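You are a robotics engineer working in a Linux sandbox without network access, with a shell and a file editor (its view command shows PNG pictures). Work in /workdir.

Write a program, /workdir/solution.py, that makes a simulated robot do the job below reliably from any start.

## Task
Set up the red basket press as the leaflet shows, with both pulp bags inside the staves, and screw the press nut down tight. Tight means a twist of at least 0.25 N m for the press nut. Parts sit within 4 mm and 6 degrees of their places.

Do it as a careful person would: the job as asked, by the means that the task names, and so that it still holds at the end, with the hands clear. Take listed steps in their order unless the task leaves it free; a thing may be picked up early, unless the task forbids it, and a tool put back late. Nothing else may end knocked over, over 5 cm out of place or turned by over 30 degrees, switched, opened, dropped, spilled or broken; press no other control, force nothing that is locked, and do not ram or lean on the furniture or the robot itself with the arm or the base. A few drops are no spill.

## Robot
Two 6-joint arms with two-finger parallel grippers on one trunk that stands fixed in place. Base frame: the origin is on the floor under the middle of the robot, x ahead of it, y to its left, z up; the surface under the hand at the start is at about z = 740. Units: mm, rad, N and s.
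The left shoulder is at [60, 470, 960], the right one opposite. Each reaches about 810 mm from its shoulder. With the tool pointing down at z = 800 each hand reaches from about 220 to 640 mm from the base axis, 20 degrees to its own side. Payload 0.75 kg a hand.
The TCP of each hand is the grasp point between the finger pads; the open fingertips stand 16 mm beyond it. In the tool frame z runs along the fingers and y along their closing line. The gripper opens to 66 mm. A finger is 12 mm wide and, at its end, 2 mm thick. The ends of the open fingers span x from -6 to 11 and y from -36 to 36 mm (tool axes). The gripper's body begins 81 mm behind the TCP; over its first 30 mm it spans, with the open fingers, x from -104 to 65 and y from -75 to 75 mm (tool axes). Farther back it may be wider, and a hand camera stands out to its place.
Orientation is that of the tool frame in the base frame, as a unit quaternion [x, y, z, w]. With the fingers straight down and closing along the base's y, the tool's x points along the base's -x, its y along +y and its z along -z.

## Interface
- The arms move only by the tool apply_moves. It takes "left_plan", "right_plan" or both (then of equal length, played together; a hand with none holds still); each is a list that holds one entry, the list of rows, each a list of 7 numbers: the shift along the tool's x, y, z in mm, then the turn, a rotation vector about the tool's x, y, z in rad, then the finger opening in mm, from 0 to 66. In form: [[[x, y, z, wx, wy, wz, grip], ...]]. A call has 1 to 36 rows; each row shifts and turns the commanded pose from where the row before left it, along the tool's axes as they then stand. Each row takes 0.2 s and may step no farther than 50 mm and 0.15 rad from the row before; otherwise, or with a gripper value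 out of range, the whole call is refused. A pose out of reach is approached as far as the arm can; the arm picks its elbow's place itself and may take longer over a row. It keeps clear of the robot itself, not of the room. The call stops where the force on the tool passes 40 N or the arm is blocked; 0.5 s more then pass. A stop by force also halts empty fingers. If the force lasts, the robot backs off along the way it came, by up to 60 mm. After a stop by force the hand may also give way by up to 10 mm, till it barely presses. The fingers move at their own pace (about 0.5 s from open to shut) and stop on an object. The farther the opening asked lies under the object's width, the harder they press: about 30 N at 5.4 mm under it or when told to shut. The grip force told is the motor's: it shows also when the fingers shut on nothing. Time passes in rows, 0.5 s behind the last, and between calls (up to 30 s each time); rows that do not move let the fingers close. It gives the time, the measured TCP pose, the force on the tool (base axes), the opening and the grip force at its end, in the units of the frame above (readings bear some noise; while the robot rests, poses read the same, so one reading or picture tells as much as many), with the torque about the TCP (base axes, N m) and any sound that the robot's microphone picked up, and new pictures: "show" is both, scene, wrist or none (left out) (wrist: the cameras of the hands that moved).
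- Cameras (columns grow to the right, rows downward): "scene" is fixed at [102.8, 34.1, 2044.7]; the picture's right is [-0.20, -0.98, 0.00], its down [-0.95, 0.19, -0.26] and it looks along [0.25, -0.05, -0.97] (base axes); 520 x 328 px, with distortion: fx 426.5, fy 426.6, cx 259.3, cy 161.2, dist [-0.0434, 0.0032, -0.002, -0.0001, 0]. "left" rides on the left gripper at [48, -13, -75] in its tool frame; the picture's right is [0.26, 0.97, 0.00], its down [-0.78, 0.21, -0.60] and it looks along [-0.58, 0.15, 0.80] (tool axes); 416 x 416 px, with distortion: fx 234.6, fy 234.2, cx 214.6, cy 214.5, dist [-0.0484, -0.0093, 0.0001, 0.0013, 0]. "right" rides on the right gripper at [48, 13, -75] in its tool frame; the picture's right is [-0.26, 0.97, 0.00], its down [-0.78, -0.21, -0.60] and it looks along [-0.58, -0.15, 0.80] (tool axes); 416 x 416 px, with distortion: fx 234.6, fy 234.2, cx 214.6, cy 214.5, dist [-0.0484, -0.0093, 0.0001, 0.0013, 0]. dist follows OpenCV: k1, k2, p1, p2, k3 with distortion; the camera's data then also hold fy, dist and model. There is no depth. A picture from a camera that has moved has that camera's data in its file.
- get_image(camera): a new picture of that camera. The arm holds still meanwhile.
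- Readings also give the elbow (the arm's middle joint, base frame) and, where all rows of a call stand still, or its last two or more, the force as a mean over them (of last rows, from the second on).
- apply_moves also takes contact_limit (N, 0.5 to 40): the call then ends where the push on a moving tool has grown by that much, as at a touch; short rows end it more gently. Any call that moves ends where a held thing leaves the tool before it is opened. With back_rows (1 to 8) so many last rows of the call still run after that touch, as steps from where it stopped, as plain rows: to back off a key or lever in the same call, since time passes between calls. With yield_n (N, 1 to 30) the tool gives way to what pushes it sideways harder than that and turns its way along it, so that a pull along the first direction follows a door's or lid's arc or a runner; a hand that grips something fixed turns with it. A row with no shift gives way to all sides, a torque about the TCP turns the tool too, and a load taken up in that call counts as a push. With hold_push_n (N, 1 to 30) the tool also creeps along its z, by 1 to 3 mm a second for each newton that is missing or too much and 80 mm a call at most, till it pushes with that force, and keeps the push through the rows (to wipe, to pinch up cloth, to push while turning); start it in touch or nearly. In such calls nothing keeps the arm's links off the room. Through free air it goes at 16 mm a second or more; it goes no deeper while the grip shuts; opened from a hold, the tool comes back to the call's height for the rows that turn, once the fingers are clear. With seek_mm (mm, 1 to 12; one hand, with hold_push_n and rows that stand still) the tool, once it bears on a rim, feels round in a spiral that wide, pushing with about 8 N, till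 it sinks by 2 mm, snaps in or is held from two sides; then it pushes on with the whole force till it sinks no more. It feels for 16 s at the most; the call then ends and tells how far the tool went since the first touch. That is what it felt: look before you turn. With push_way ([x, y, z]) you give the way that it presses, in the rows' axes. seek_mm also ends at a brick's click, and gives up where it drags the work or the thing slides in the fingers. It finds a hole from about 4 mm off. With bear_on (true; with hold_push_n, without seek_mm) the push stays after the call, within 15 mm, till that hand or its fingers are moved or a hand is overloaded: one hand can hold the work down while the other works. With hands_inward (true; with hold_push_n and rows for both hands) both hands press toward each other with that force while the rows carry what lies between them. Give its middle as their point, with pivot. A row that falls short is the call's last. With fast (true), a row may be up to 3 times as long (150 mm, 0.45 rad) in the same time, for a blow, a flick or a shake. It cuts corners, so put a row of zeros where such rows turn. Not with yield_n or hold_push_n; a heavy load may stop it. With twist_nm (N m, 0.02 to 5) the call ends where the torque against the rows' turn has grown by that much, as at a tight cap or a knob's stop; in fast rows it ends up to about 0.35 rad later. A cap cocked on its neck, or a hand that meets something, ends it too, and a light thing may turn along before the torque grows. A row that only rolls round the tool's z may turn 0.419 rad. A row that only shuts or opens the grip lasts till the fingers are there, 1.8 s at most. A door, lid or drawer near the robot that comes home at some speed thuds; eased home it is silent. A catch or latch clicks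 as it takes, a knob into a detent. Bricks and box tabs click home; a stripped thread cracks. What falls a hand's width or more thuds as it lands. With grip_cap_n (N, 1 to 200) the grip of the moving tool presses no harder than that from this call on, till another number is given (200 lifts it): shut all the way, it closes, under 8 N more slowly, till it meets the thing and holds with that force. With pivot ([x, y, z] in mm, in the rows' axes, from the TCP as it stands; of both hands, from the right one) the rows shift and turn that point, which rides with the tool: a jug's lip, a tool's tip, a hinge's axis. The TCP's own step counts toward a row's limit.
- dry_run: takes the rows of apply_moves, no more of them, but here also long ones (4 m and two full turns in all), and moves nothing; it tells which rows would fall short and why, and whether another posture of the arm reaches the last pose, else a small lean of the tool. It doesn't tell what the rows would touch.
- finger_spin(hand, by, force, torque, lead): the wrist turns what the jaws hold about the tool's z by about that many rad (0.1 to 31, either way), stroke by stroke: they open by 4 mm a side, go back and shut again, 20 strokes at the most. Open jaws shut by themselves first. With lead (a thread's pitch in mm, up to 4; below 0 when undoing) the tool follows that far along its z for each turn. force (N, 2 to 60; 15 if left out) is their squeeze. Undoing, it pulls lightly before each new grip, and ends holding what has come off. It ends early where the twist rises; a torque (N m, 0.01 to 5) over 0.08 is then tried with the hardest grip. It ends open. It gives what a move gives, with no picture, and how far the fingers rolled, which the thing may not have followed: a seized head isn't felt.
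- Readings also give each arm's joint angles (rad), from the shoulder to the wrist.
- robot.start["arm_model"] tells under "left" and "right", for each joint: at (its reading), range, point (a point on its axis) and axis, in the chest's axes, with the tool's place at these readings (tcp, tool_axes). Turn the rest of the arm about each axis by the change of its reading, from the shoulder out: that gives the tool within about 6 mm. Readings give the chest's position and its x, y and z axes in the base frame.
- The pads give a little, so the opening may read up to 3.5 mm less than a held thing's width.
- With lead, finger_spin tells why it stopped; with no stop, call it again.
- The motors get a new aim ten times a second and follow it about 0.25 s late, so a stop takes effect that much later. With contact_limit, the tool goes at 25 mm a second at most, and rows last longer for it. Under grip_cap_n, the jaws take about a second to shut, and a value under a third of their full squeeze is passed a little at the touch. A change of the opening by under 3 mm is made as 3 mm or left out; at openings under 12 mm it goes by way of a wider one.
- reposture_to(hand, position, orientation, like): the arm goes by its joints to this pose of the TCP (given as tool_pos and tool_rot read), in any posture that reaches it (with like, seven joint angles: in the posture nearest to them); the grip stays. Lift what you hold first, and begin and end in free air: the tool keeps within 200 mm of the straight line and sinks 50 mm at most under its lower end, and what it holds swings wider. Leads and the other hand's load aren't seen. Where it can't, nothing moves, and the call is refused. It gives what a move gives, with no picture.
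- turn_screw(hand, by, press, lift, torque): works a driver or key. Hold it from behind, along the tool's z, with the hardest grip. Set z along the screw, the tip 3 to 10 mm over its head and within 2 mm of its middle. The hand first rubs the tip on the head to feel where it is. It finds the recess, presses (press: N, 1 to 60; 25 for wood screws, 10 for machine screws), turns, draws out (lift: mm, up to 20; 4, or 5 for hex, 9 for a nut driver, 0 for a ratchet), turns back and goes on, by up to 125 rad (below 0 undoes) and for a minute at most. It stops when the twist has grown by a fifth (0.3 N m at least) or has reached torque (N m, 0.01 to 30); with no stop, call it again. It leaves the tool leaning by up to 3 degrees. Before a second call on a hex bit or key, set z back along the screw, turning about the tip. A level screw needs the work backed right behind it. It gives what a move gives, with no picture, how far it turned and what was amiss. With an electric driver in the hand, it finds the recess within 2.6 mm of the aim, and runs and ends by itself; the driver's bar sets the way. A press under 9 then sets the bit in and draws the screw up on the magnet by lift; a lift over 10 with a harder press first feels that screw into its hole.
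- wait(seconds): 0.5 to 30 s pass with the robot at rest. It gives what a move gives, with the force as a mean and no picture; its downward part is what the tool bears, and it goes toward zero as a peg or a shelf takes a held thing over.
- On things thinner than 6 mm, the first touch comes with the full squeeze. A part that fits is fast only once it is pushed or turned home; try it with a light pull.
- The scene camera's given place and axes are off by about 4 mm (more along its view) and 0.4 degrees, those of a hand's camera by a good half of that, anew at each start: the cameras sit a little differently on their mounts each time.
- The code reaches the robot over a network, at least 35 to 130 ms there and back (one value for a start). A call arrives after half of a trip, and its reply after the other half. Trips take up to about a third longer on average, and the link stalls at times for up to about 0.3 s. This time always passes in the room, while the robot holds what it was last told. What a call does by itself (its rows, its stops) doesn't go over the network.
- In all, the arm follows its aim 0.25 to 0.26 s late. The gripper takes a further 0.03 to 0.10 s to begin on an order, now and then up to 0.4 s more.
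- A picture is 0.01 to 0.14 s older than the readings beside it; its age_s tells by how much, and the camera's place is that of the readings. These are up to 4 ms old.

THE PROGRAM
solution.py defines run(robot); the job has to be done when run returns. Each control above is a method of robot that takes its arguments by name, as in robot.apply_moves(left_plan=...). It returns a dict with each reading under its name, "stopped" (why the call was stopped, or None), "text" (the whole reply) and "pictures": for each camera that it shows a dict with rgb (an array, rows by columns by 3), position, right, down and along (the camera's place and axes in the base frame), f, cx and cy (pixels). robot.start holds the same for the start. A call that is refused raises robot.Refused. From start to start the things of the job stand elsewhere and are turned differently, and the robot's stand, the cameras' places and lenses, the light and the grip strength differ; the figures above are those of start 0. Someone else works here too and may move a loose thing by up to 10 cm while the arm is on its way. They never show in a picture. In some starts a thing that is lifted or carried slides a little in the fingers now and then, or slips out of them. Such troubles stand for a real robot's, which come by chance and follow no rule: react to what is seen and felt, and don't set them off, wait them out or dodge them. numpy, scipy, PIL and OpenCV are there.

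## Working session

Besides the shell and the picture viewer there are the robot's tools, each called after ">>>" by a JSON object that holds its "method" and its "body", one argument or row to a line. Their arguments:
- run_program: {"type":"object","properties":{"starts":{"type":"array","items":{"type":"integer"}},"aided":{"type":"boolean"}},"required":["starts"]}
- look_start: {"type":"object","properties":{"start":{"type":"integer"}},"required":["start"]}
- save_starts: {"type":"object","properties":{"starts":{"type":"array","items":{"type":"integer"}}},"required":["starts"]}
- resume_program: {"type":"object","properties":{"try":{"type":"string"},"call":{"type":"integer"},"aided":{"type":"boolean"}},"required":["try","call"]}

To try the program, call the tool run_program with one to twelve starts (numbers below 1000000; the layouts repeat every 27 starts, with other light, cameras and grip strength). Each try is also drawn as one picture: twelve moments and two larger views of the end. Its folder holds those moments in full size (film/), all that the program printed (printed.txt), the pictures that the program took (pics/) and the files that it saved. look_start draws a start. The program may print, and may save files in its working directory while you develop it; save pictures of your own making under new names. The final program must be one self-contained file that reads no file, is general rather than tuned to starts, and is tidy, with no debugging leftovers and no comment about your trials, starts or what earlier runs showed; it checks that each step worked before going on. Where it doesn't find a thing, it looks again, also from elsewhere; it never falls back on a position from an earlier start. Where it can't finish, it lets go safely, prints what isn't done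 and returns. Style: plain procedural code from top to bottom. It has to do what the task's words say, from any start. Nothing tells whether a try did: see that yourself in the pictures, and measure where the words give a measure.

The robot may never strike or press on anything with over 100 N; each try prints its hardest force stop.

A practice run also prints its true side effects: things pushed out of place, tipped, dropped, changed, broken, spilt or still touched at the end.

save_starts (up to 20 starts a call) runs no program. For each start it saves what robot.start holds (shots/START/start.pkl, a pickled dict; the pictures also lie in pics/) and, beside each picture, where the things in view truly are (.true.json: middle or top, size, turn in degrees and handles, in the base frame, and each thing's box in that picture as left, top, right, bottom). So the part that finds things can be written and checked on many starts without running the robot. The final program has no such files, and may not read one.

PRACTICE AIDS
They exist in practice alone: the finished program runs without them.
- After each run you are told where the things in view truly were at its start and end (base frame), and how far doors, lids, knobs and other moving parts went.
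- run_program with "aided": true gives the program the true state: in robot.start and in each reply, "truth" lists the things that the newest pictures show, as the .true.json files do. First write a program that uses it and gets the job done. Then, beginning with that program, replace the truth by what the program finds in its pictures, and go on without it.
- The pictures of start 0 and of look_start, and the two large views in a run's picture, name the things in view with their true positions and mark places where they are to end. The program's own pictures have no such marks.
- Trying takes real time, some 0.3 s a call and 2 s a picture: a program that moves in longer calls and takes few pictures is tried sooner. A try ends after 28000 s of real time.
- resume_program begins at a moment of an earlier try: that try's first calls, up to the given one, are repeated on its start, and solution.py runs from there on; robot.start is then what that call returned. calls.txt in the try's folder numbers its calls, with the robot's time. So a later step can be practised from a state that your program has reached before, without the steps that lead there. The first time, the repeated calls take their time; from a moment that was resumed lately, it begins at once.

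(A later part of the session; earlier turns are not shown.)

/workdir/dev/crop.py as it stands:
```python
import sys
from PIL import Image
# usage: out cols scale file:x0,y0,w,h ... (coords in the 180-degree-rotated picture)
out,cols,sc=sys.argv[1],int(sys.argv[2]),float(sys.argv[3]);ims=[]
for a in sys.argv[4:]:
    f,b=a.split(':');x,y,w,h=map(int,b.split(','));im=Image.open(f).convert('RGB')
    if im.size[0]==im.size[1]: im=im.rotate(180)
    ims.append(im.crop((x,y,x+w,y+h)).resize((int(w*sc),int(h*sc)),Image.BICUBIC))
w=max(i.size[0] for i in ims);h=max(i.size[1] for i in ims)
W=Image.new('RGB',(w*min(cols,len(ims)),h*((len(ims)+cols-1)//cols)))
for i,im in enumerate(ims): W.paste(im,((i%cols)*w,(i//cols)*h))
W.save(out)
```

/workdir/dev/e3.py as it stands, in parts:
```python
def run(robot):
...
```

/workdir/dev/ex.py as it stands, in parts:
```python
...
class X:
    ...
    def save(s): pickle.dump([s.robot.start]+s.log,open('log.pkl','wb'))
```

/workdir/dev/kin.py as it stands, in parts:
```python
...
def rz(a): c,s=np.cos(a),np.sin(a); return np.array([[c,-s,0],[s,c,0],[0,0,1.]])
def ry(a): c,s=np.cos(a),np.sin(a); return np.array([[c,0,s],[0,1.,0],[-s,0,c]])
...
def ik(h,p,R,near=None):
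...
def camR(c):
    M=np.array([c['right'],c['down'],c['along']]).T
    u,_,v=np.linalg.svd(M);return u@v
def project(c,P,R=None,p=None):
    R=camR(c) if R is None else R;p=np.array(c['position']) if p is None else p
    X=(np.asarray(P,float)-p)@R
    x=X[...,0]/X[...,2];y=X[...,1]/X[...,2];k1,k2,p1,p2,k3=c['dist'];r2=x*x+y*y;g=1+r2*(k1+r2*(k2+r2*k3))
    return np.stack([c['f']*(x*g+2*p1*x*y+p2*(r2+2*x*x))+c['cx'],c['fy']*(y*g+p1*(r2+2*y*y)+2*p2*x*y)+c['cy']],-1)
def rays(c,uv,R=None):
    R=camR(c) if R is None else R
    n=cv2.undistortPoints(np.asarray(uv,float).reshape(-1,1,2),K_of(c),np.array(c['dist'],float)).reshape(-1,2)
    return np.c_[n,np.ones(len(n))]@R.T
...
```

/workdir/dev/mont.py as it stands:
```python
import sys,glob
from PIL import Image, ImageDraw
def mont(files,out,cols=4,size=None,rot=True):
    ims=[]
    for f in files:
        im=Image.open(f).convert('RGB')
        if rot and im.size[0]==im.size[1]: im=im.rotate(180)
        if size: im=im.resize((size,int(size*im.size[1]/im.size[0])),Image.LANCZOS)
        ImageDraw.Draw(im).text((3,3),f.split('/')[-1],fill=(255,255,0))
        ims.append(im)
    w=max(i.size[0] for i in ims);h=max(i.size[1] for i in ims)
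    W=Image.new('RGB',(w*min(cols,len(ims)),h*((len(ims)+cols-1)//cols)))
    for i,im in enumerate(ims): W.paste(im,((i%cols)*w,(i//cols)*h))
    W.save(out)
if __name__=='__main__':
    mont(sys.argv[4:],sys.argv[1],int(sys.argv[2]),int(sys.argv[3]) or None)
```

View /workdir/tmp/m.png

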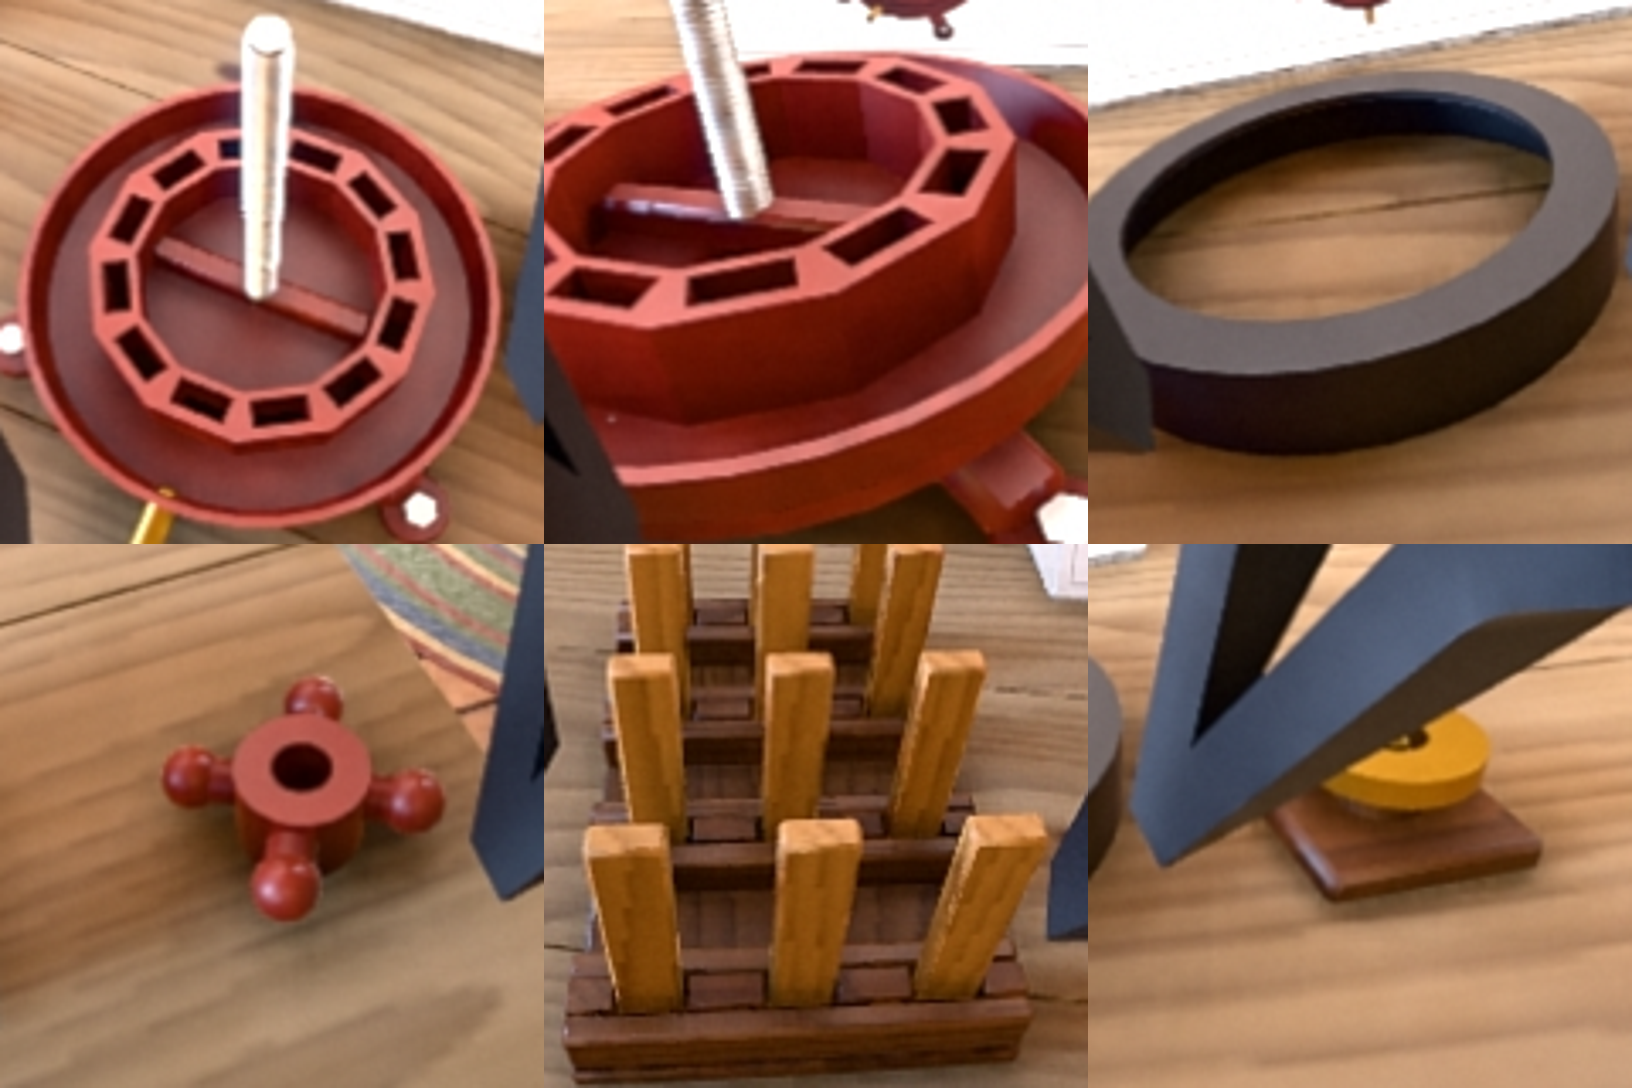

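```bash
cd /workdir
cat > dev/mesh.py <<'EOF'
def tf(R=np.eye(3),p=(0,0,0)):
    T=np.eye(4);T[:3,:3]=R;T[:3,3]=p;return T
def at(x,y,z,yaw=0.): return tf(rz(yaw),(x,y,z))
def app(T,P): return np.asarray(P,float)@T[:3,:3].T+T[:3,3]
def inv(T): return tf(T[:3,:3].T,-T[:3,:3].T@T[:3,3])
def twist(v): return tf(Rot.from_rotvec(v[3:]).as_matrix(),v[:3])
def unit(v): return v/(np.linalg.norm(v,axis=-1,keepdims=True)+1e-12)
def loft(loops):
    """quads between successive closed loops (anticlockwise from above; up the outside, in over the top)"""
    L=np.array(loops,float);M=np.roll(L,-1,1)
    return np.stack([L[:-1],M[:-1],M[1:],L[1:]],2).reshape(-1,4,3)
def lathe(profile,n=32,phase=0.):
    a=np.arange(n)*2*np.pi/n+phase
    return loft([np.c_[r*np.cos(a),r*np.sin(a),np.full(n,z)] for r,z in profile])
def prism(poly,z0,z1):
    P=np.array(poly,float);c=P*0+P.mean(0);o=np.ones((len(P),1))
    return loft([np.c_[c,o*z0],np.c_[P,o*z0],np.c_[P,o*z1],np.c_[c,o*z1]])
def rect(a,b): return np.array([[a,b],[-a,b],[-a,-b],[a,-b]])/2
def box(a,b,z0,z1,x=0,y=0): return prism(rect(a,b)+[x,y],z0,z1)
def ball(r,n=12): return lathe([(r*np.sin(t),-r*np.cos(t)) for t in np.linspace(0,np.pi,n//2+1)],n)
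def normals(Q): return unit(np.cross(Q[:,2]-Q[:,0],Q[:,3]-Q[:,1]))
def mesh(*parts):
    """parts: (quads, colour[, weight of its edges])"""
    Q=np.concatenate([p[0] for p in parts]);N=normals(Q)
    C=np.concatenate([np.tile(np.array(p[1],float),(len(p[0]),1)) for p in parts])
    W=np.concatenate([np.full(len(p[0]),p[2] if len(p)>2 else 1.) for p in parts])
    seen={}
    for f,q in enumerate(np.round(Q+1e-4,2)):
        for k in range(4):
            a,b=tuple(q[k]),tuple(q[(k+1)%4])
            if a!=b: seen.setdefault((min(a,b),max(a,b)),[]).append((f,k))
    E=np.array([(v[0][0],v[0][1],v[-1][0]) for v in seen.values()])
    dot=(N[E[:,0]]*N[E[:,2]]).sum(1);lone=E[:,0]==E[:,2]
    keep=((dot<.9999)|lone)&(np.maximum(W[E[:,0]],W[E[:,2]])>0)
    return dict(Q=Q,N=N,C=C,E=E[keep],sharp=((dot<.75)|lone)[keep],W=np.maximum(W[E[:,0]],W[E[:,2]])[keep])
TABLE=740.
WOOD=np.array([150,118,85.])
def cast(eye,d,Q,C):
    """depth, colour and face met by the rays d from eye"""
    N=normals(Q);V=Q-eye;off=(N*V[:,0]).sum(1);idx=np.flatnonzero(off<0)
    t=np.where(d[:,2]<-1e-3,(TABLE-eye[2])/np.minimum(d[:,2],-1e-3),3000.);face=np.full(len(d),-1)
    if len(idx):
        V=V[idx];S=np.cross(np.roll(V,-1,1),V).astype(np.float32)
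        for a in range(0,len(d),4000):
            D=d[a:a+4000].astype(np.float32)
            hit=(D@S[:,0].T>=0)&(D@S[:,2].T>=0)
            i,j=np.nonzero(hit)
            ok=((D[i]*S[j,1]).sum(1)>=0)&((D[i]*S[j,3]).sum(1)>=0);i,j=i[ok]+a,idx[j[ok]]
            s=off[j]/np.minimum((d[i]*N[j]).sum(1),-1e-9)
            o=np.argsort(-s);i,j,s=i[o],j[o],s[o];ok=s<t[i]
            t[i[ok]]=s[ok];face[i[ok]]=j[ok]
    up=N[face,2:]
    col=np.where(face[:,None]<0,WOOD,C[face]*(.66+.34*up))
    return t,col,face
def pin(c,X):
    x=X[...,0]/X[...,2];y=X[...,1]/X[...,2];k1,k2,p1,p2,k3=c['dist'];r2=np.minimum(x*x+y*y,2.2);g=1+r2*(k1+r2*(k2+r2*k3))
    return np.stack([c['f']*(x*g+2*p1*x*y+p2*(r2+2*x*x))+c['cx'],c['fy']*(y*g+p1*(r2+2*y*y)+2*p2*x*y)+c['cy']],-1)
def proj(c,Tc,P): return pin(c,(P-Tc[:3,3])@Tc[:3,:3])
def camT(c): return tf(camR(c),c['position'])
def scene(things):
    return np.concatenate([app(T,m['Q']) for m,T in things]),np.concatenate([m['C'] for m,T in things])
def edge_points(m,e,t):
    f,k=m['E'][e,0],m['E'][e,1];a=m['Q'][f,k];b=m['Q'][f,(k+1)%4]
    return a+(b-a)*t[:,None],unit(b-a)
def samples(c,Tc,m,T,world,gap=3.):
    eye=Tc[:3,3];le=app(inv(T),eye);E=m['E']
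    a=m['Q'][E[:,0],E[:,1]];b=m['Q'][E[:,0],(E[:,1]+1)%4]
    f1=((le-a)*m['N'][E[:,0]]).sum(1)>0;f2=((le-a)*m['N'][E[:,2]]).sum(1)>0
    use=np.where(m['sharp'],f1|f2,f1!=f2)
    mid=unit((a+b)/2-le);dist=np.linalg.norm((a+b)/2-le,axis=1)
    ln=np.linalg.norm(np.cross(b-a,mid),axis=1)/dist*c['f']/gap
    n=np.diff(np.r_[0,np.floor(np.cumsum(ln*use)+.5)]).astype(int)
    e=np.repeat(np.arange(len(E)),n);t=(np.arange(n.sum())-np.repeat(np.cumsum(n)-n,n)+.5)/n[e]
    P,D=edge_points(m,e,t);X=(app(T,P)-eye)@Tc[:3,:3];uv=pin(c,X);H,W=c['rgb'].shape[:2]
    ok=(X[:,2]>10)&(uv>3).all(1)&(uv<[W-4,H-4]).all(1)
    e,t,P,D,uv=e[ok],t[ok],P[ok],D[ok],uv[ok]
    if not len(e): return None
    Pw=app(T,P);v=Pw-eye;dist=np.linalg.norm(v,axis=1);v=v/dist[:,None]
    side=unit(np.cross(v,D@T[:3,:3].T))
    tg=unit(proj(c,Tc,app(T,P+D*.2))-uv);nr=np.c_[-tg[:,1],tg[:,0]]
    side*=np.sign(((proj(c,Tc,Pw+side*.2)-uv)*nr).sum(1))[:,None]
    k=len(e);px=1/c['f']
    dep,col,_=cast(eye,unit(np.concatenate([v+side*px*s for s in(-.15,.15,-1.3,1.3)])),*world)
    dep=dep.reshape(4,k);col=np.log(col.reshape(4,k,3)+20)
    step=col[3]-col[2]
    ok=(np.minimum(dep[0],dep[1])>dist-2.5-dist*.004)&(np.linalg.norm(step,axis=1)>.12)&(np.linalg.norm(col[1]-col[0]-step,axis=1)<.4)
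    return dict(e=e[ok],t=t[ok],P=P[ok],uv=uv[ok],n=nr[ok],step=step[ok],w=m['W'][e[ok]],dist=dist[ok])
def profiles(c,s,reach):
    """edge evidence along each sample's normal, every half pixel"""
    if 'soft' not in c: c['soft']=cv2.GaussianBlur(c['rgb'].astype(np.float32),(0,0),.6)
    o=np.arange(-reach-.5,reach+.51,.5);tg=np.c_[s['n'][:,1],-s['n'][:,0]]
    I=0
    for k in(-1,0,1):
        G=((s['uv']+k*tg)[:,None]+o[None,:,None]*s['n'][:,None]).astype(np.float32)
        I=I+cv2.remap(c['soft'],G[...,0],G[...,1],cv2.INTER_CUBIC,borderMode=cv2.BORDER_REPLICATE)/3
    g=I[:,2:]-I[:,:-2];level=cv2.blur(I,(9,1))[:,1:-1]+20
    g=g/level
    along=(g*unit(s['step'])[:,None]).sum(2);size=np.linalg.norm(g,axis=2)
    return o[1:-1],np.maximum(along,.3*size)
def peaks(o,S,k=4):
    a,b,c=S[:,:-2],S[:,1:-1],S[:,2:];h=np.where((b>=a)&(b>c),b,0)
    j=np.argsort(-h,1)[:,:k];i=np.arange(len(S))[:,None]
    return o[1:-1][j]+.25*(a-c)[i,j]/np.minimum((a-2*b+c)[i,j],-1e-9).clip(None,-1e-9)*(h[i,j]>0),h[i,j]
def match(pos,h,pred,sig):
    """soft choice among the peaks: offset and weight"""
    like=(h*h/(h*h+.12**2))*np.sqrt(h/(h.max(1,keepdims=True)+1e-9))*np.exp(-.5*((pos-pred[:,None])/np.reshape(sig,(-1,1)))**2)
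    tot=like.sum(1)
    return (like*pos).sum(1)/(tot+1e-12),tot/(tot+.15)
def render(c,Tc,world):
    H,W=c['rgb'].shape[:2];uv=np.stack(np.meshgrid(np.arange(W),np.arange(H)),-1).reshape(-1,2)
    return cast(Tc[:3,3],unit(rays(c,uv,Tc[:3,:3])),*world)[1].reshape(H,W,3).clip(0,255).astype(np.uint8)
def overlay(c,pts,sc=3,crop=None):
    im=cv2.resize(c['rgb'],None,fx=sc,fy=sc,interpolation=cv2.INTER_CUBIC)
    for uv,col in pts:
        for u in uv: cv2.circle(im,(int((u[0]+.5)*sc*8-4),int((u[1]+.5)*sc*8-4)),7,col,-1,cv2.LINE_AA,3)
    if crop: x,y,w,h=crop;im=im[y*sc:(y+h)*sc,x*sc:(x+w)*sc]
    return im[::-1,::-1] if c['rgb'].shape[0]==c['rgb'].shape[1] else im
EOF
cat > dev/parts.py <<'EOF'
RED=(185,72,62);DARKRED=(120,50,48);HOLE=(45,10,8);OAK=(205,140,60);PINE=(225,175,115);IRON=(75,70,72);WALNUT=(105,62,42);BRASS=(215,155,40);CLOTH=(225,205,160);STEEL=(230,225,220)
DIM=dict(Rt=96.,wt=4.,ht=38.,hb=14.,hf=22.,ao=64.,ai=46.,hr=44.,rs=55.,sw=23.,st=12.,rib=9.,hrib=30.,rsp=6.,hs=200.,rb=118.,hbolt=9.,
  hi=54.,hub=20.,hp=12.,ph=7.5,bl=84.,bw=32.,bh=24.,bho=7.5,wr=20.,wz=16.,wh=6.,who=7.,sa=50.,sh=8.,nr=15.,nh=24.,nho=6.5,na=26.,nz=16.,nb=7.5,nn=4.5,
  rl=222.,rw=150.,rh=28.,rt=8.,rr=28.)
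def base_mesh(D):
    k=1/np.cos(np.pi/12);h=D['hr'];t=np.tan(np.pi/12)
    up=lambda P,z:np.c_[P,np.full(len(P),z)]
    hole=rect(D['st'],D['sw'])+[D['rs'],0]
    cell=np.array([[D['ao'],D['ao']*t],[D['ai'],D['ai']*t],[D['ai'],-D['ai']*t],[D['ao'],-D['ao']*t]])
    around=lambda Q,n:np.concatenate([Q@rz(2*np.pi*i/n).T for i in range(n)])
    return mesh((lathe([(D['Rt'],D['hb']),(D['Rt'],D['ht']),(D['Rt']-D['wt'],D['ht']),(D['Rt']-D['wt'],D['hf'])],48),RED),
      (lathe([(D['Rt']-D['wt'],D['hf']),(0,D['hf'])],48),(150,75,72),0),
      (lathe([(D['ao']*k,D['hf']),(D['ao']*k,h)],12,np.pi/12),RED),(lathe([(D['ai']*k,h),(D['ai']*k,D['hf'])],12,np.pi/12),RED),
      (around(loft([up(cell,h),up(hole,h)]),12),RED),(around(loft([up(hole,h),up(hole,D['hf'])]),12),HOLE),
      (box(D['rib'],2*D['ai'],D['hf'],D['hrib']),RED,.3),
      (lathe([(D['rsp'],D['hrib']),(D['rsp'],D['hs']),(0,D['hs'])],24),STEEL,.5),
      (around(lathe([(6,4),(6,D['hbolt']),(0,D['hbolt'])],12)+[D['rb'],0,0],3),STEEL,.3),
      (around(lathe([(14,0),(14,4),(0,4)],16)+[D['rb'],0,0],3),DARKRED,0))
def hoop_mesh(D): return mesh((lathe([(68,0),(68,22),(D['hi'],22),(D['hi'],19)],48),IRON),(lathe([(D['hi'],19),(62,19),(62,0),(68,0)],48),(40,38,40),0))
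def plate_mesh(D): return mesh((lathe([(D['ph'],0),(45,0),(45,D['hp']),(D['hub'],D['hp']),(D['hub'],50),(D['ph'],50)],36),PINE),(lathe([(D['ph'],50),(D['ph'],0)],36),(70,40,15)))
def stave_mesh(D): return mesh((box(10,21,0,110),OAK))
def bag_mesh(D):
    R=D.get('br',45.2);x0=R-37;a=np.linspace(-1,1,17)*np.arccos(x0/R)
    return mesh((prism(np.c_[R*np.cos(a)-x0-18.5,R*np.sin(a)],0,70),CLOTH))
def block_mesh(D):
    return mesh((box(D['bw'],D['bl'],0,D['bh']),(125,78,58)),(lathe([(D['bho'],D['bh']+.05),(0,D['bh']+.05)],20),(30,18,12)))
def washer_mesh(D): return mesh((lathe([(D['who'],0),(D['wr'],0),(D['wr'],D['wh']),(D['who'],D['wh'])],32),BRASS),(lathe([(D['who'],D['wh']),(D['who'],0)],32),(80,50,10)))
def stand_mesh(D): return mesh((box(D['sa'],D['sa'],0,D['sh']),WALNUT),(lathe([(11,D['sh']),(11,D['wz']),(0,D['wz'])],12),WALNUT,0))
def nut_mesh(D):
    arm=np.concatenate([ball(D['nb'],16)+[D['na'],0,0],lathe([(D['nn'],D['nr']-1),(D['nn'],D['na'])],12)@ry(np.pi/2).T])+[0,0,D['nz']]
    return mesh((lathe([(D['nho'],0),(D['nr'],0),(D['nr'],D['nh']),(D['nho'],D['nh'])],24),RED),(lathe([(D['nho'],D['nh']),(D['nho'],0)],24),HOLE),
      (np.concatenate([arm@rz(i*np.pi/2).T for i in range(4)]),(165,55,45)))
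def rack_mesh(D):
    return mesh((box(D['rl'],D['rw'],0,D['rt']),WALNUT,.3),*[(box(D['rr'],D['rw'],D['rt'],D['rh'],x=66*(i-1.5)),WALNUT,.3) for i in range(4)])
def finger_quads(gap,F=None):
    F=F or {}
    out=[]
    for s in(1,-1):
        L=[]
        for z,x0,x1,y0,y1 in((-80,-32,36,0,34),(-20,-12,16,0,16),(18,-7,12,-1,5)):
            P=rect(x1-x0,y1-y0)+[(x0+x1)/2,s*(gap/2+(y0+y1)/2)];L.append(np.c_[P,np.full(4,z)])
        out.append(loft(L))
    return np.concatenate(out)
EOF
cat > dev/lib.py <<'EOF'
import pickle,json,sys,time,glob
from PIL import Image
for _f in('kin','mesh','parts'): exec(open(f'/workdir/dev/{_f}.py').read())
np.set_printoptions(precision=2,suppress=True,linewidth=170)
def pose(r,h): return tf(Rot.from_quat(r[h+'_tool_rot']).as_matrix(),r[h+'_tool_pos'])
def tile(ims,cols,out='/workdir/tmp/m.png'):
    h=max(i.shape[0] for i in ims);w=max(i.shape[1] for i in ims);W=np.zeros((h*((len(ims)+cols-1)//cols),w*min(cols,len(ims)),3),np.uint8)
    for k,i in enumerate(ims): W[k//cols*h:k//cols*h+i.shape[0],k%cols*w:k%cols*w+i.shape[1]]=i
    Image.fromarray(W).save(out)
EOF
cat > dev/t1.py <<'EOF'
exec(open('/workdir/dev/lib.py').read())
L=pickle.load(open('runs/006_start11/log.pkl','rb'))
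V=[(r,h,r['pictures'][h]) for r in L[1:] for h in('left','right') if h in r.get('pictures',{})]
D=DIM
th=[(base_mesh(D),at(478,-109,740)),(hoop_mesh(D),at(539,-271,740)),(plate_mesh(D),at(339,-257,740)),(bag_mesh(D),at(314,-118,740,np.radians(-147+90)))]
ims=[]
for r,h,c in [V[1],V[3],V[14]]:
    Tc=camT(c);t0=time.time()
    w=scene(th+[(mesh((finger_quads(66),(30,30,35))),pose(r,h))])
    S=[samples(c,Tc,m,T,w) for m,T in th];print(time.time()-t0,[len(s['e']) for s in S if s])
    ims+=[overlay(c,[(s['uv'],(0,255,0)) for s in S if s],1),render(c,Tc,w)[::-1,::-1]]
tile(ims[::2]+ims[1::2],3)
EOF
python3 dev/t1.py
```

```text
0.09345054626464844 [840, 67, 95, 68]
0.08982491493225098 [832, 23, 111, 136]
0.07690238952636719 [356, 183, 164, 15]
```

View /workdir/tmp/m.png

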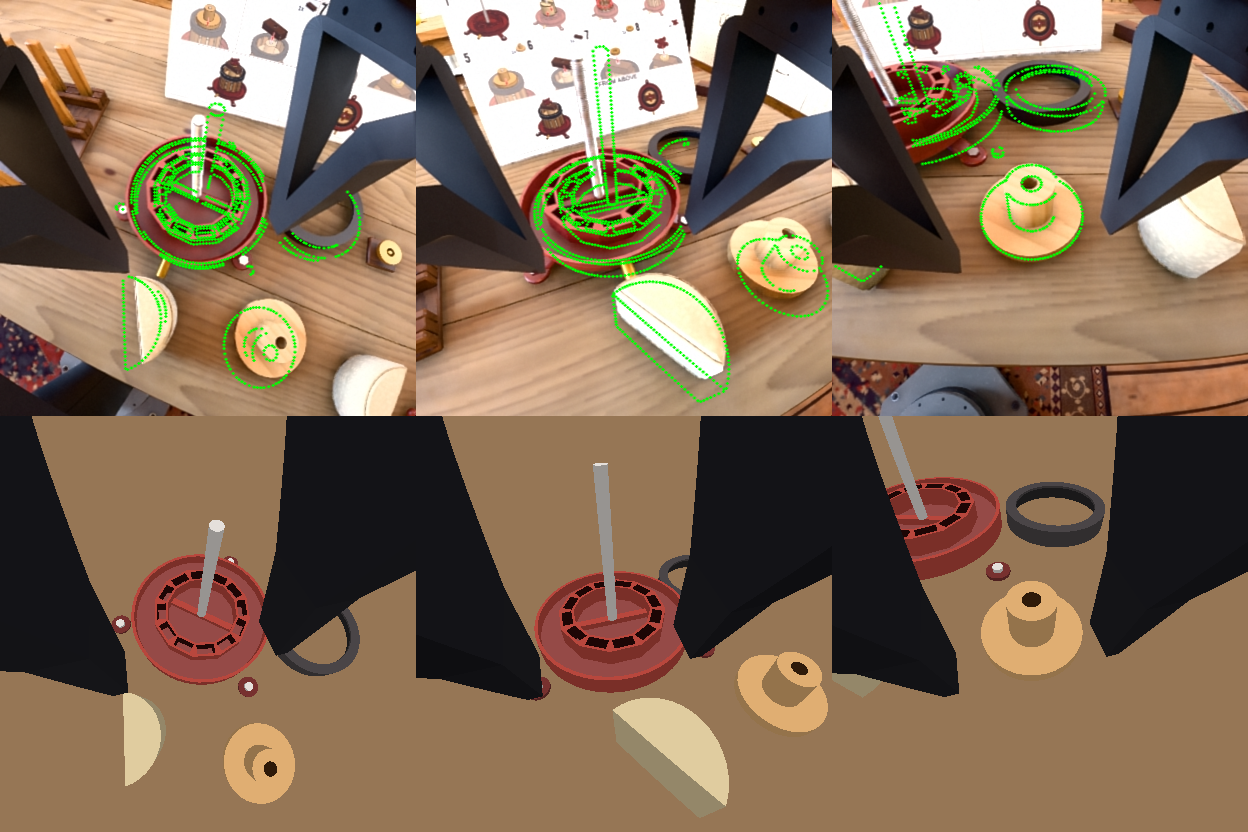

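```bash
cd /workdir; cat >> dev/mesh.py <<'EOF'
def shift_search(c,s,reach,blur=1.2,step=2):
    """the picture shift at which the samples lie best on edges"""
    key=('grad',blur)
    if key not in c:
        I=cv2.GaussianBlur(c['rgb'].astype(np.float32),(0,0),blur);lv=cv2.GaussianBlur(I,(0,0),2.)+20
        g=np.stack(np.gradient(I,axis=(1,0)),2)/lv[:,:,None]
        c[key]=np.pad(g,((80,80),(80,80),(0,0),(0,0))).reshape(g.shape[0]+160,g.shape[1]+160,6)
    G=c[key];k=slice(None,None,max(1,len(s['uv'])//250));uv=np.round(s['uv'][k]).astype(int)+80
    W=(s['n'][k][:,:,None]*unit(s['step'][k])[:,None]).reshape(-1,6).astype(np.float32);r=int(min(reach,78))//step*step
    S=0
    for (u,v),w,ww in zip(uv,W,s['w'][k]):
        S=S+ww*np.tanh(np.maximum(G[v-r:v+r+1:step,u-r:u+r+1:step]@w,0)/.1)
    S=S/s['w'][k].sum();i,j=np.unravel_index(S.argmax(),S.shape)
    return np.array([j*step-r,i*step-r]),S.max()
EOF
cat > dev/ba.py <<'EOF'
exec(open('/workdir/dev/lib.py').read())
FING=mesh((finger_quads(66),(30,30,35)))
def objT(o): return at(o[0],o[1],TABLE+o[2],o[3])
def world(M,O,v,fing=True):
    th=[(M[o['m']],objT(o['x'])) for o in O]
    if v.get('tool') is not None: th.append((FING,v['T']@v['tool']))
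    return scene(th)
def coarse(M,O,v,reach,use):
    for rr in(reach,8):
        w=world(M,O,v);Ps=[];Us=[];Ws=[]
        for o in O:
            if o['m'] not in use: continue
            s=samples(v['c'],v['T'],M[o['m']],objT(o['x']),w)
            if s is None or len(s['e'])<(60 if o['m']!='stave' else 30): continue
            d,sc=shift_search(v['c'],s,rr)
            if sc>.38:
                k=np.random.choice(len(s['e']),20);Ps.append(app(objT(o['x']),s['P'][k]));Us.append(s['uv'][k]+d);Ws.append(np.full(20,sc**2*min(3,len(s['e'])/150)))
        if not Ps: return
        P,U,W=map(np.concatenate,(Ps,Us,Ws))
        from scipy.optimize import least_squares
        f=lambda x:np.r_[((proj(v['c'],v['T']@twist(x),P)-U)*W[:,None]).ravel()/4,x/[10,10,10,.06,.06,.06]]
        v['T']=v['T']@twist(least_squares(f,np.zeros(6),loss='soft_l1',x_scale=[10,10,10,.06,.06,.06]).x)
def adjust(D,O,V,free,sig,reach,mk,iters=4):
    M={k:f(D) for k,f in mk.items()};dM={}
    for p in free:
        for k,f in mk.items():
            m=f({**D,p:D[p]+.003})
            if np.abs(m['Q']-M[k]['Q']).max()>1e-6: dM[p,k]=dict(M[k],Q=m['Q'])
    n=len(free)+4*len(O)+6*len(V);obs=[]
    for iv,v in enumerate(V):
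        w=world(M,O,v);v['pts']=[]
        for io,o in enumerate(O):
            T=objT(o['x']);s=samples(v['c'],v['T'],M[o['m']],T,w,2.5)
            if s is None or len(s['e'])<12: continue
            f=lambda Tc,T,P:((proj(v['c'],Tc,app(T,P))-s['uv'])*s['n']).sum(1)
            idx=[];J=[]
            for ip,p in enumerate(free):
                if (p,o['m']) in dM: idx.append(ip);J.append(f(v['T'],T,edge_points(dM[p,o['m']],s['e'],s['t'])[0])/.003)
            for k in range(4): idx.append(len(free)+4*io+k);J.append(f(v['T'],objT(o['x']+np.eye(4)[k]*1e-4),s['P'])/1e-4)
            for k in range(6): idx.append(len(free)+4*len(O)+6*iv+k);J.append(f(v['T']@twist(np.eye(6)[k]*1e-4),T,s['P'])/1e-4)
            obs.append((np.array(idx),np.array(J).T,*peaks(*profiles(v['c'],s,reach)),s['w'],v,o));v['pts'].append(s['uv'])
    pr=np.r_[np.full(len(free),1/3.**2),np.concatenate([1/o['sd']**2 for o in O]),np.concatenate([1/v['sd']**2 for v in V])]
    x0=np.r_[np.zeros(len(free)),np.concatenate([o['x0']-o['x'] for o in O]),np.concatenate([np.r_[(d:=inv(v['T'])@v['T0'])[:3,3],Rot.from_matrix(d[:3,:3]).as_rotvec()] for v in V])]
    x=np.zeros(n)
    for it in range(iters):
        H=np.diag(pr);g=pr*x0
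        for v in V: v['q']=[]
        for idx,J,pos,h,ww,v,o in obs:
            pred=J@x[idx];m,w=match(pos,h,pred,sig);v['q'].append((o['m'],len(w),w.mean(),np.sqrt(np.average((m-pred)**2,weights=w+1e-9))));w=w*ww/sig**2/3
            H[np.ix_(idx,idx)]+=J.T@(J*w[:,None]);g[idx]+=J.T@(w*m)
        x=np.linalg.solve(H,g)
    for i,p in enumerate(free): D[p]+=x[i]
    for i,o in enumerate(O): o['x']=o['x']+x[len(free)+4*i:][:4]
    for i,v in enumerate(V): v['T']=v['T']@twist(x[len(free)+4*len(O)+6*i:][:6]);k=len(free)+4*len(O)+6*i;v['H']=H[k:k+6,k:k+6]
    return np.sqrt(np.diag(np.linalg.inv(H)))
def obj(m,x,y,z=0,yaw=0,sd=(.4,.4,.05,.01)): return dict(m=m,x=np.array([x,y,z,yaw],float),x0=np.array([x,y,z,yaw],float),sd=np.array(sd,float))
def from_truth(tr):
    O=[]
    for t in tr:
        m=t['name'].split()[-1];O.append(obj(m,*t['centre'][:2],t['foot_top_z'][0]-740,np.radians(t['yaw']+90),(.4,.4,.05,.01) if m!='bag' else (2,2,.05,.02)))
    return O
def views(L):
    V=[]
    for r in L:
        for h,c in r.get('pictures',{}).items():
            V.append(dict(c=c,h=h,r=r,T=camT(c),T0=camT(c),tool=inv(camT(c))@pose(r,h) if h!='scene' else None,sd=np.array([12,12,12,.07,.07,.07] if h!='scene' else [4,4,6,.006,.006,.006])))
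    return V
MK=dict(base=base_mesh,hoop=hoop_mesh,plate=plate_mesh,stave=stave_mesh,bag=bag_mesh,block=block_mesh,washer=washer_mesh,stand=stand_mesh,nut=nut_mesh,rack=rack_mesh)
EOF
cat > dev/t2.py <<'EOF'
exec(open('/workdir/dev/ba.py').read())
L=pickle.load(open('runs/006_start11/log.pkl','rb'))
V=views(L[1:]);V=[v for v in V if v['h']!='scene'][:-2]
V=[v for i,v in enumerate(V) if i not in(6,7)]
D=dict(DIM)
O=from_truth(L[0]['truth'])+[obj('base',478,-109,0,0,(10,10,.01,.1))]
M={k:f(D) for k,f in MK.items()}
for v in V: coarse(M,O,v,26,('base','hoop','plate','bag','stave'))
free='Rt wt ht hb hf ao ai hr rs sw st rib hrib rsp hs rb hbolt hi hub hp ph'.split()
for sig,reach,fr in((3,8,[]),(3,8,free),(2.5,8,free),(2,6,free),(1.5,5,free),(1.2,4,free),(1,4,free),(.7,3,free),(.7,3,free)):
    sd=adjust(D,O,V,fr,sig,reach,MK)
    print(sig,{k:round(float(D[k]),1) for k in free},O[-1]['x'])
pickle.dump((D,O,V),open('tmp/ba11.pkl','wb'))
for v in V:
    d=v['T']@inv(v['T0']);print(v['h'],v['T'][:3,3]-v['T0'][:3,3],np.degrees(Rot.from_matrix(d[:3,:3]).as_rotvec()),round(sum(a[1]*a[2] for a in v['q'])/sum(a[1] for a in v['q']),2))
tile([overlay(v['c'],[(np.concatenate(v['pts'])[::2],(0,255,0))],2,(60,60,280,280)) for v in [V[i] for i in(1,3,6,9,12,20)]],3)
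EOF
time python3 dev/t2.py
```

```text
3 {'Rt': 96.0, 'wt': 4.0, 'ht': 38.0, 'hb': 14.0, 'hf': 22.0, 'ao': 64.0, 'ai': 46.0, 'hr': 44.0, 'rs': 55.0, 'sw': 23.0, 'st': 12.0, 'rib': 9.0, 'hrib': 30.0, 'rsp': 6.0, 'hs': 200.0, 'rb': 118.0, 'hbolt': 9.0, 'hi': 54.0, 'hub': 20.0, 'hp': 12.0, 'ph': 7.5} [ 474.79 -101.36    0.      0.01]
3 {'Rt': 93.1, 'wt': 0.7, 'ht': 40.7, 'hb': 19.2, 'hf': 23.3, 'ao': 63.5, 'ai': 48.1, 'hr': 52.6, 'rs': 55.4, 'sw': 21.8, 'st': 10.6, 'rib': 4.5, 'hrib': 33.1, 'rsp': 4.6, 'hs': 204.8, 'rb': 115.6, 'hbolt': 9.0, 'hi': 53.0, 'hub': 20.6, 'hp': 14.2, 'ph': 5.8} [ 471.26 -100.87    0.      0.01]
2.5 {'Rt': 92.8, 'wt': 2.3, 'ht': 41.7, 'hb': 23.4, 'hf': 26.4, 'ao': 64.4, 'ai': 48.5, 'hr': 55.8, 'rs': 55.9, 'sw': 20.2, 'st': 10.1, 'rib': 2.2, 'hrib': 34.4, 'rsp': 4.8, 'hs': 205.5, 'rb': 115.1, 'hbolt': 9.1, 'hi': 53.0, 'hub': 20.8, 'hp': 14.9, 'ph': 5.9} [ 470.42 -100.61    0.     -0.  ]
2 {'Rt': 93.4, 'wt': 1.5, 'ht': 43.0, 'hb': 25.3, 'hf': 27.1, 'ao': 64.6, 'ai': 48.5, 'hr': 56.3, 'rs': 55.9, 'sw': 20.1, 'st': 9.6, 'rib': 1.8, 'hrib': 35.6, 'rsp': 5.4, 'hs': 204.8, 'rb': 115.7, 'hbolt': 7.9, 'hi': 53.1, 'hub': 20.7, 'hp': 14.9, 'ph': 6.0} [ 470.17 -100.63    0.     -0.  ]
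1.5 {'Rt': 93.3, 'wt': 3.9, 'ht': 42.3, 'hb': 25.5, 'hf': 29.6, 'ao': 65.3, 'ai': 47.9, 'hr': 56.5, 'rs': 55.9, 'sw': 20.1, 'st': 9.3, 'rib': 6.2, 'hrib': 38.5, 'rsp': 6.1, 'hs': 204.4, 'rb': 115.8, 'hbolt': 6.2, 'hi': 53.3, 'hub': 20.5, 'hp': 14.8, 'ph': 6.1} [ 470.02 -100.56    0.     -0.  ]
1.2 {'Rt': 94.1, 'wt': 3.4, 'ht': 43.8, 'hb': 26.6, 'hf': 29.4, 'ao': 65.4, 'ai': 47.4, 'hr': 56.2, 'rs': 56.0, 'sw': 20.1, 'st': 9.2, 'rib': 9.0, 'hrib': 40.2, 'rsp': 6.3, 'hs': 203.6, 'rb': 115.7, 'hbolt': 5.6, 'hi': 53.4, 'hub': 20.4, 'hp': 14.8, 'ph': 6.1} [ 470.1  -100.58    0.     -0.  ]
1 {'Rt': 94.4, 'wt': 3.3, 'ht': 44.2, 'hb': 27.2, 'hf': 29.4, 'ao': 65.4, 'ai': 47.2, 'hr': 56.1, 'rs': 56.0, 'sw': 20.1, 'st': 9.1, 'rib': 10.0, 'hrib': 40.9, 'rsp': 6.4, 'hs': 202.5, 'rb': 116.5, 'hbolt': 6.5, 'hi': 53.4, 'hub': 20.3, 'hp': 14.7, 'ph': 6.2} [ 469.9  -100.59    0.     -0.  ]
0.7 {'Rt': 95.0, 'wt': 3.6, 'ht': 44.7, 'hb': 28.2, 'hf': 30.2, 'ao': 65.6, 'ai': 47.0, 'hr': 56.0, 'rs': 56.0, 'sw': 20.1, 'st': 9.0, 'rib': 10.2, 'hrib': 41.1, 'rsp': 6.4, 'hs': 201.3, 'rb': 115.8, 'hbolt': 6.0, 'hi': 53.4, 'hub': 20.3, 'hp': 14.4, 'ph': 6.2} [ 469.65 -100.78    0.     -0.  ]
0.7 {'Rt': 95.3, 'wt': 3.7, 'ht': 45.1, 'hb': 28.7, 'hf': 30.4, 'ao': 65.6, 'ai': 47.0, 'hr': 56.1, 'rs': 56.0, 'sw': 20.2, 'st': 9.0, 'rib': 10.3, 'hrib': 41.2, 'rsp': 6.4, 'hs': 200.9, 'rb': 115.6, 'hbolt': 5.9, 'hi': 53.3, 'hub': 20.3, 'hp': 14.3, 'ph': 6.2} [ 469.62 -100.84    0.     -0.  ]
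right [-1.79  0.23  3.91] [ 2.08  2.22 -3.47] 0.7
right [-0.15 -0.85  3.98] [ 1.65  1.62 -3.12] 0.67
right [-0.77  2.4   4.  ] [ 1.95  2.24 -4.51] 0.71
right [2.15 2.16 4.25] [ 1.69  2.32 -4.22] 0.69
right [-1.89 -0.88  2.73] [ 2.19  1.76 -4.17] 0.7
right [-0.63  1.82  3.75] [ 2.03  2.41 -4.86] 0.69
right [-0.95  0.22  2.66] [ 2.72  2.59 -4.19] 0.7
right [-3.67  0.1   4.28] [ 2.24  2.48 -2.67] 0.72
right [-0.27  5.02  3.86] [ 2.11  1.39 -4.17] 0.69
right [1.2  2.4  4.13] [ 2.2   1.21 -4.61] 0.69
right [0.38 2.48 4.95] [ 2.53  1.63 -5.87] 0.75
right [-1.27  6.08  4.16] [ 1.3   2.25 -4.29] 0.74
right [1.26 4.57 3.81] [ 1.41  1.63 -5.14] 0.71
right [-1.32  6.18  4.13] [ 1.33  2.24 -4.27] 0.74
right [ 1.32 -1.15 20.81] [ 4.1   2.76 -4.08] 0.74Traceback (most recent call last):
  File "/workdir/dev/t2.py", line 15, in <module>
    d=v['T']@inv(v['T0']);print(v['h'],v['T'][:3,3]-v['T0'][:3,3],np.degrees(Rot.from_matrix(d[:3,:3]).as_rotvec()),round(sum(a[1]*a[2] for a in v['q'])/sum(a[1] for a in v['q']),2))
                                                                                                                          ~~~~~~~~~~~~~~~~~~~~~~~~~~~~~~^~~~~~~~~~~~~~~~~~~~~~~~~~
ZeroDivisionError: division by zero

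real	0m33.052s
user	1m1.210s
sys	0m1.289s
```

View /workdir/tmp/m.png

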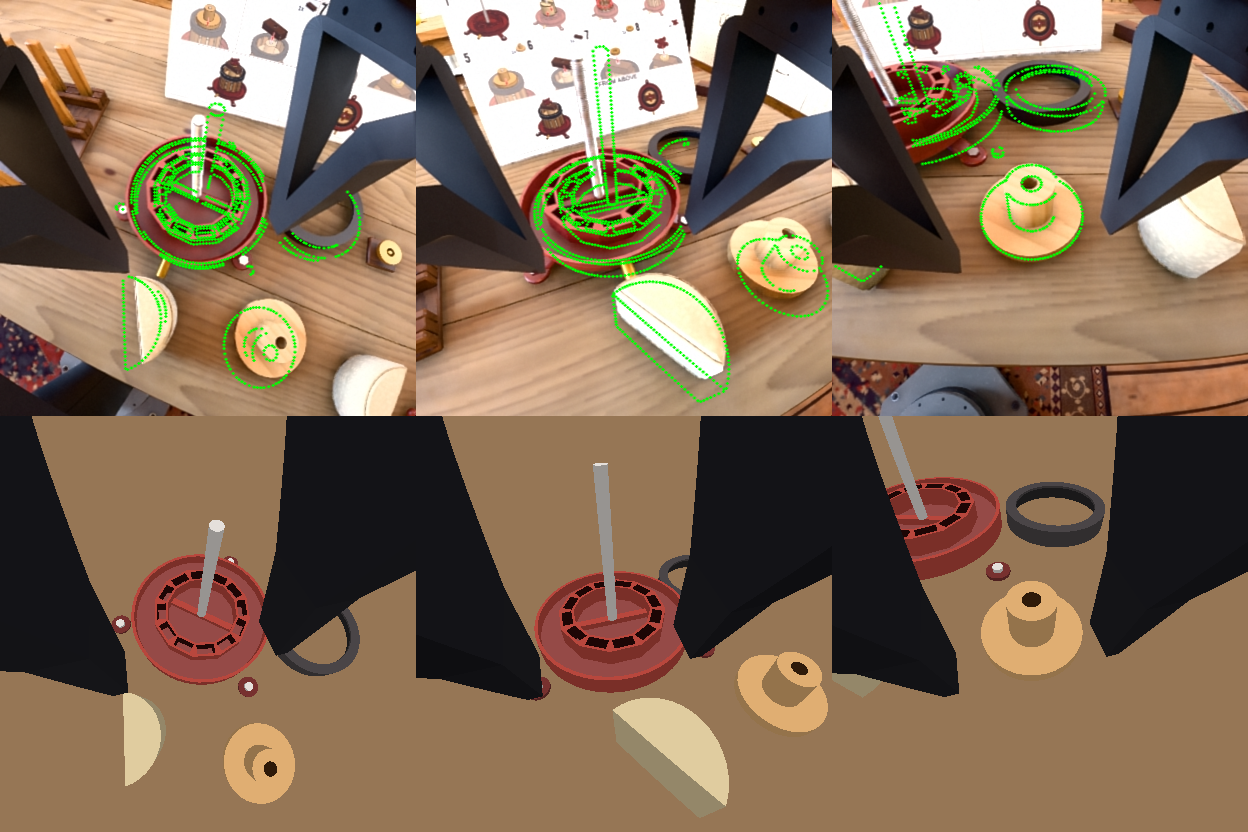

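```bash
cd /workdir; python3 - <<'EOF'
import re
s=open('dev/mesh.py').read()
a=s.index('def profiles');b=s.index('def match')
s=s[:a]+'''GAMMA=1.6
def profiles(c,s,reach):
    """edge evidence along each sample's normal, every half pixel"""
    if 'soft' not in c: c['soft']=cv2.GaussianBlur(((c['rgb'].astype(np.float32)+8)/263)**GAMMA,(0,0),.5)
    o=np.arange(-reach-.5,reach+.51,.5);tg=np.c_[s['n'][:,1],-s['n'][:,0]]
    I=0
    for k in(-1,0,1):
        G=((s['uv']+k*tg)[:,None]+o[None,:,None]*s['n'][:,None]).astype(np.float32)
        I=I+cv2.remap(c['soft'],G[...,0],G[...,1],cv2.INTER_CUBIC,borderMode=cv2.BORDER_REPLICATE)/3
    g=I[:,2:]-I[:,:-2];level=I.mean(1,keepdims=True)+.02
    local=(cv2.blur(I,(9,1))[:,1:-1]+.02)
    g=g/level/GAMMA
    along=(g*unit(s['step'])[:,None]).sum(2);size=np.linalg.norm(g,axis=2)
    return o[1:-1],np.maximum(along,.3*size),(level/local).mean(2)
def peaks(o,S,gain,k=4):
    a,b,c=S[:,:-2],S[:,1:-1],S[:,2:];h=np.where((b>=a)&(b>c),b,0)*gain[:,1:-1]
    j=np.argsort(-h,1)[:,:k];i=np.arange(len(S))[:,None]
    return o[1:-1][j]+.25*(a-c)[i,j]/np.minimum((a-2*b+c)[i,j],-1e-9)*(h[i,j]>0),h[i,j]
'''+s[b:]
open('dev/mesh.py','w').write(s)
s=open('dev/parts.py').read()
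s=s.replace("Rt=96.,wt=4.,ht=38.,hb=14.,hf=22.,ao=64.,ai=46.,hr=44.,rs=55.,sw=23.,st=12.,rib=9.,hrib=30.,rsp=6.,hs=200.,rb=118.,hbolt=9.","Rt=95.,wt=3.,ht=45.,hb=28.,hf=30.,ao=65.,ai=47.5,hr=56.,rs=56.,sw=22.,st=11.,rib=10.,hrib=41.,rsp=6.,hs=200.,rb=116.,hbolt=7.").replace("hi=54.,hub=20.,hp=12.,ph=7.5","hi=53.,hub=20.,hp=14.,ph=7.")
open('dev/parts.py','w').write(s)
EOF
cat > dev/t2.py <<'EOF'
exec(open('/workdir/dev/ba.py').read())
GAMMA=float(sys.argv[1])
def load(run,base,skip=()):
    L=pickle.load(open(f'runs/{run}/log.pkl','rb'))
    V=views(L);V=[v for v in V if v['h']!='scene'];V=[v for i,v in enumerate(V) if i not in skip]
    return V,from_truth(L[0]['truth'])+[obj('base',*base,0,0,(10,10,.01,.1))]
D=dict(DIM)
for run,base,skip in(('006_start11',(470,-101),(0,1,8,9,19,27,28)),('004_start0',(485,-45),(0,1,2,3,4,10,11,12))):
    V,O=load(run,base,skip)
    M={k:f(D) for k,f in MK.items()}
    for v in V: coarse(M,O,v,26,('base','hoop','plate','bag','stave'))
    free='Rt wt ht hb hf ao ai hr rs sw st rib hrib rsp hs rb hbolt hi hub hp ph'.split()
    for sig,reach,fr in((3,8,[]),(2,6,[]),(1.5,5,[]),(1.2,4,free),(1,4,free),(.7,3,free),(.7,3,free),(.7,3,free)):
        sd=adjust(D,O,V,fr,sig,reach,MK)
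    print(sig,' '.join(f'{k}={D[k]:.1f}' for k in free),O[-1]['x'])
    pickle.dump((D,O,V),open(f'tmp/ba{run}.pkl','wb'))
    if len(sys.argv)>2:
      for v in V:
        d=v['T']@inv(v['T0']);print(v['h'],v['T'][:3,3]-v['T0'][:3,3],np.degrees(Rot.from_matrix(d[:3,:3]).as_rotvec()),round(sum(a[1]*a[2] for a in v['q'])/(1+sum(a[1] for a in v['q'])),2))
      if run[2]=='6': tile([overlay(v['c'],[(np.concatenate(v['pts'])[::2],(0,255,0))],2,(90,90,240,240)) for v in [V[i] for i in(1,3,6,9,12,20)]],3)
EOF
export OMP_NUM_THREADS=1 OPENBLAS_NUM_THREADS=1; python3 dev/t2.py 1.0 > tmp/a.txt & python3 dev/t2.py 2.2 v; wait; cat tmp/a.txt
```

```text
0.7 Rt=95.6 wt=3.1 ht=45.6 hb=28.3 hf=29.1 ao=65.4 ai=47.7 hr=56.0 rs=56.1 sw=22.0 st=10.8 rib=8.6 hrib=41.7 rsp=5.9 hs=201.5 rb=116.7 hbolt=4.8 hi=53.6 hub=20.2 hp=14.1 ph=6.6 [ 469.81 -100.45    0.     -0.  ]
right [-2.41  0.64  4.39] [ 2.01  2.17 -3.47] 0.69
right [ 0.97 -0.59  4.88] [ 1.64  1.88 -3.09] 0.65
right [-0.85  1.96  4.42] [ 2.03  2.3  -4.44] 0.71
right [2.05 2.52 5.23] [ 1.75  2.45 -4.25] 0.69
right [-1.52 -1.2   2.69] [ 2.25  1.86 -4.19] 0.7
right [-0.61  1.63  4.25] [ 2.05  2.51 -4.82] 0.7
right [-1.11 -0.18  3.06] [ 2.83  2.66 -4.18] 0.69
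right [-4.99 -0.15  4.4 ] [ 2.29  2.37 -2.69] 0.71
right [-0.31  3.17  3.7 ] [ 2.46  1.41 -4.12] 0.67
right [ 2.32 -9.27  2.97] [2.21 1.04 0.86] 0.57
right [  6.2  -18.53   2.62] [2.4  1.34 1.29] 0.72
right [-1.24  4.62  3.95] [ 1.48  2.26 -4.17] 0.74
right [1.17 4.43 4.72] [ 1.41  1.78 -5.13] 0.7
right [-1.26  4.92  4.78] [ 1.47  2.34 -4.18] 0.74
right [-0.16 -2.28 23.3 ] [ 3.84  2.82 -3.82] 0.73
right [2.8  3.51 4.52] [ 2.91  1.09 -4.11] 0.74
left [-1.59 -4.01  5.85] [-1.49 -0.37  0.74] 0.67
left [-1.98 -3.18  2.11] [-1.57 -0.84  0.91] 0.65
left [-1.91 -0.76  3.65] [-1.13 -1.46  1.24] 0.67
left [-2.92 -3.81  6.21] [-1.59  0.27  0.84] 0.63
left [  7.88   2.73 -12.73] [-2.02 -4.19 -0.47] 0.43
left [-3.32  3.15  1.86] [-0.25 -2.21  1.58] 0.68
0.7 Rt=94.0 wt=4.3 ht=44.2 hb=28.2 hf=27.2 ao=65.2 ai=47.7 hr=56.9 rs=56.1 sw=22.0 st=10.6 rib=7.7 hrib=42.3 rsp=5.8 hs=195.4 rb=113.5 hbolt=3.8 hi=53.5 hub=20.0 hp=15.4 ph=6.7 [470.28 -48.75  -0.    -0.  ]
right [-1.31  3.29  3.97] [-1.63 -0.62  1.75] 0.64
right [0.05 5.15 3.46] [-1.15 -0.54  1.28] 0.65
right [2.53 3.91 7.22] [-1.67 -0.3   2.11] 0.68
right [-1.4   0.08  7.71] [-1.43 -0.32  2.94] 0.66
right [-0.29 -0.83  5.5 ] [-1.61 -0.    3.14] 0.72
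0.7 Rt=95.5 wt=3.5 ht=45.4 hb=29.1 hf=30.0 ao=65.5 ai=47.3 hr=56.1 rs=56.1 sw=21.0 st=9.9 rib=9.4 hrib=41.6 rsp=6.1 hs=201.4 rb=118.3 hbolt=6.6 hi=53.5 hub=20.2 hp=14.3 ph=6.4 [ 469.74 -100.58    0.     -0.  ]
0.7 Rt=93.7 wt=5.0 ht=43.1 hb=27.4 hf=29.9 ao=65.5 ai=47.2 hr=57.0 rs=56.0 sw=20.9 st=9.7 rib=9.2 hrib=42.4 rsp=6.1 hs=193.9 rb=120.2 hbolt=8.7 hi=53.4 hub=20.0 hp=16.0 ph=6.0 [469.85 -49.21  -0.     0.  ]
```

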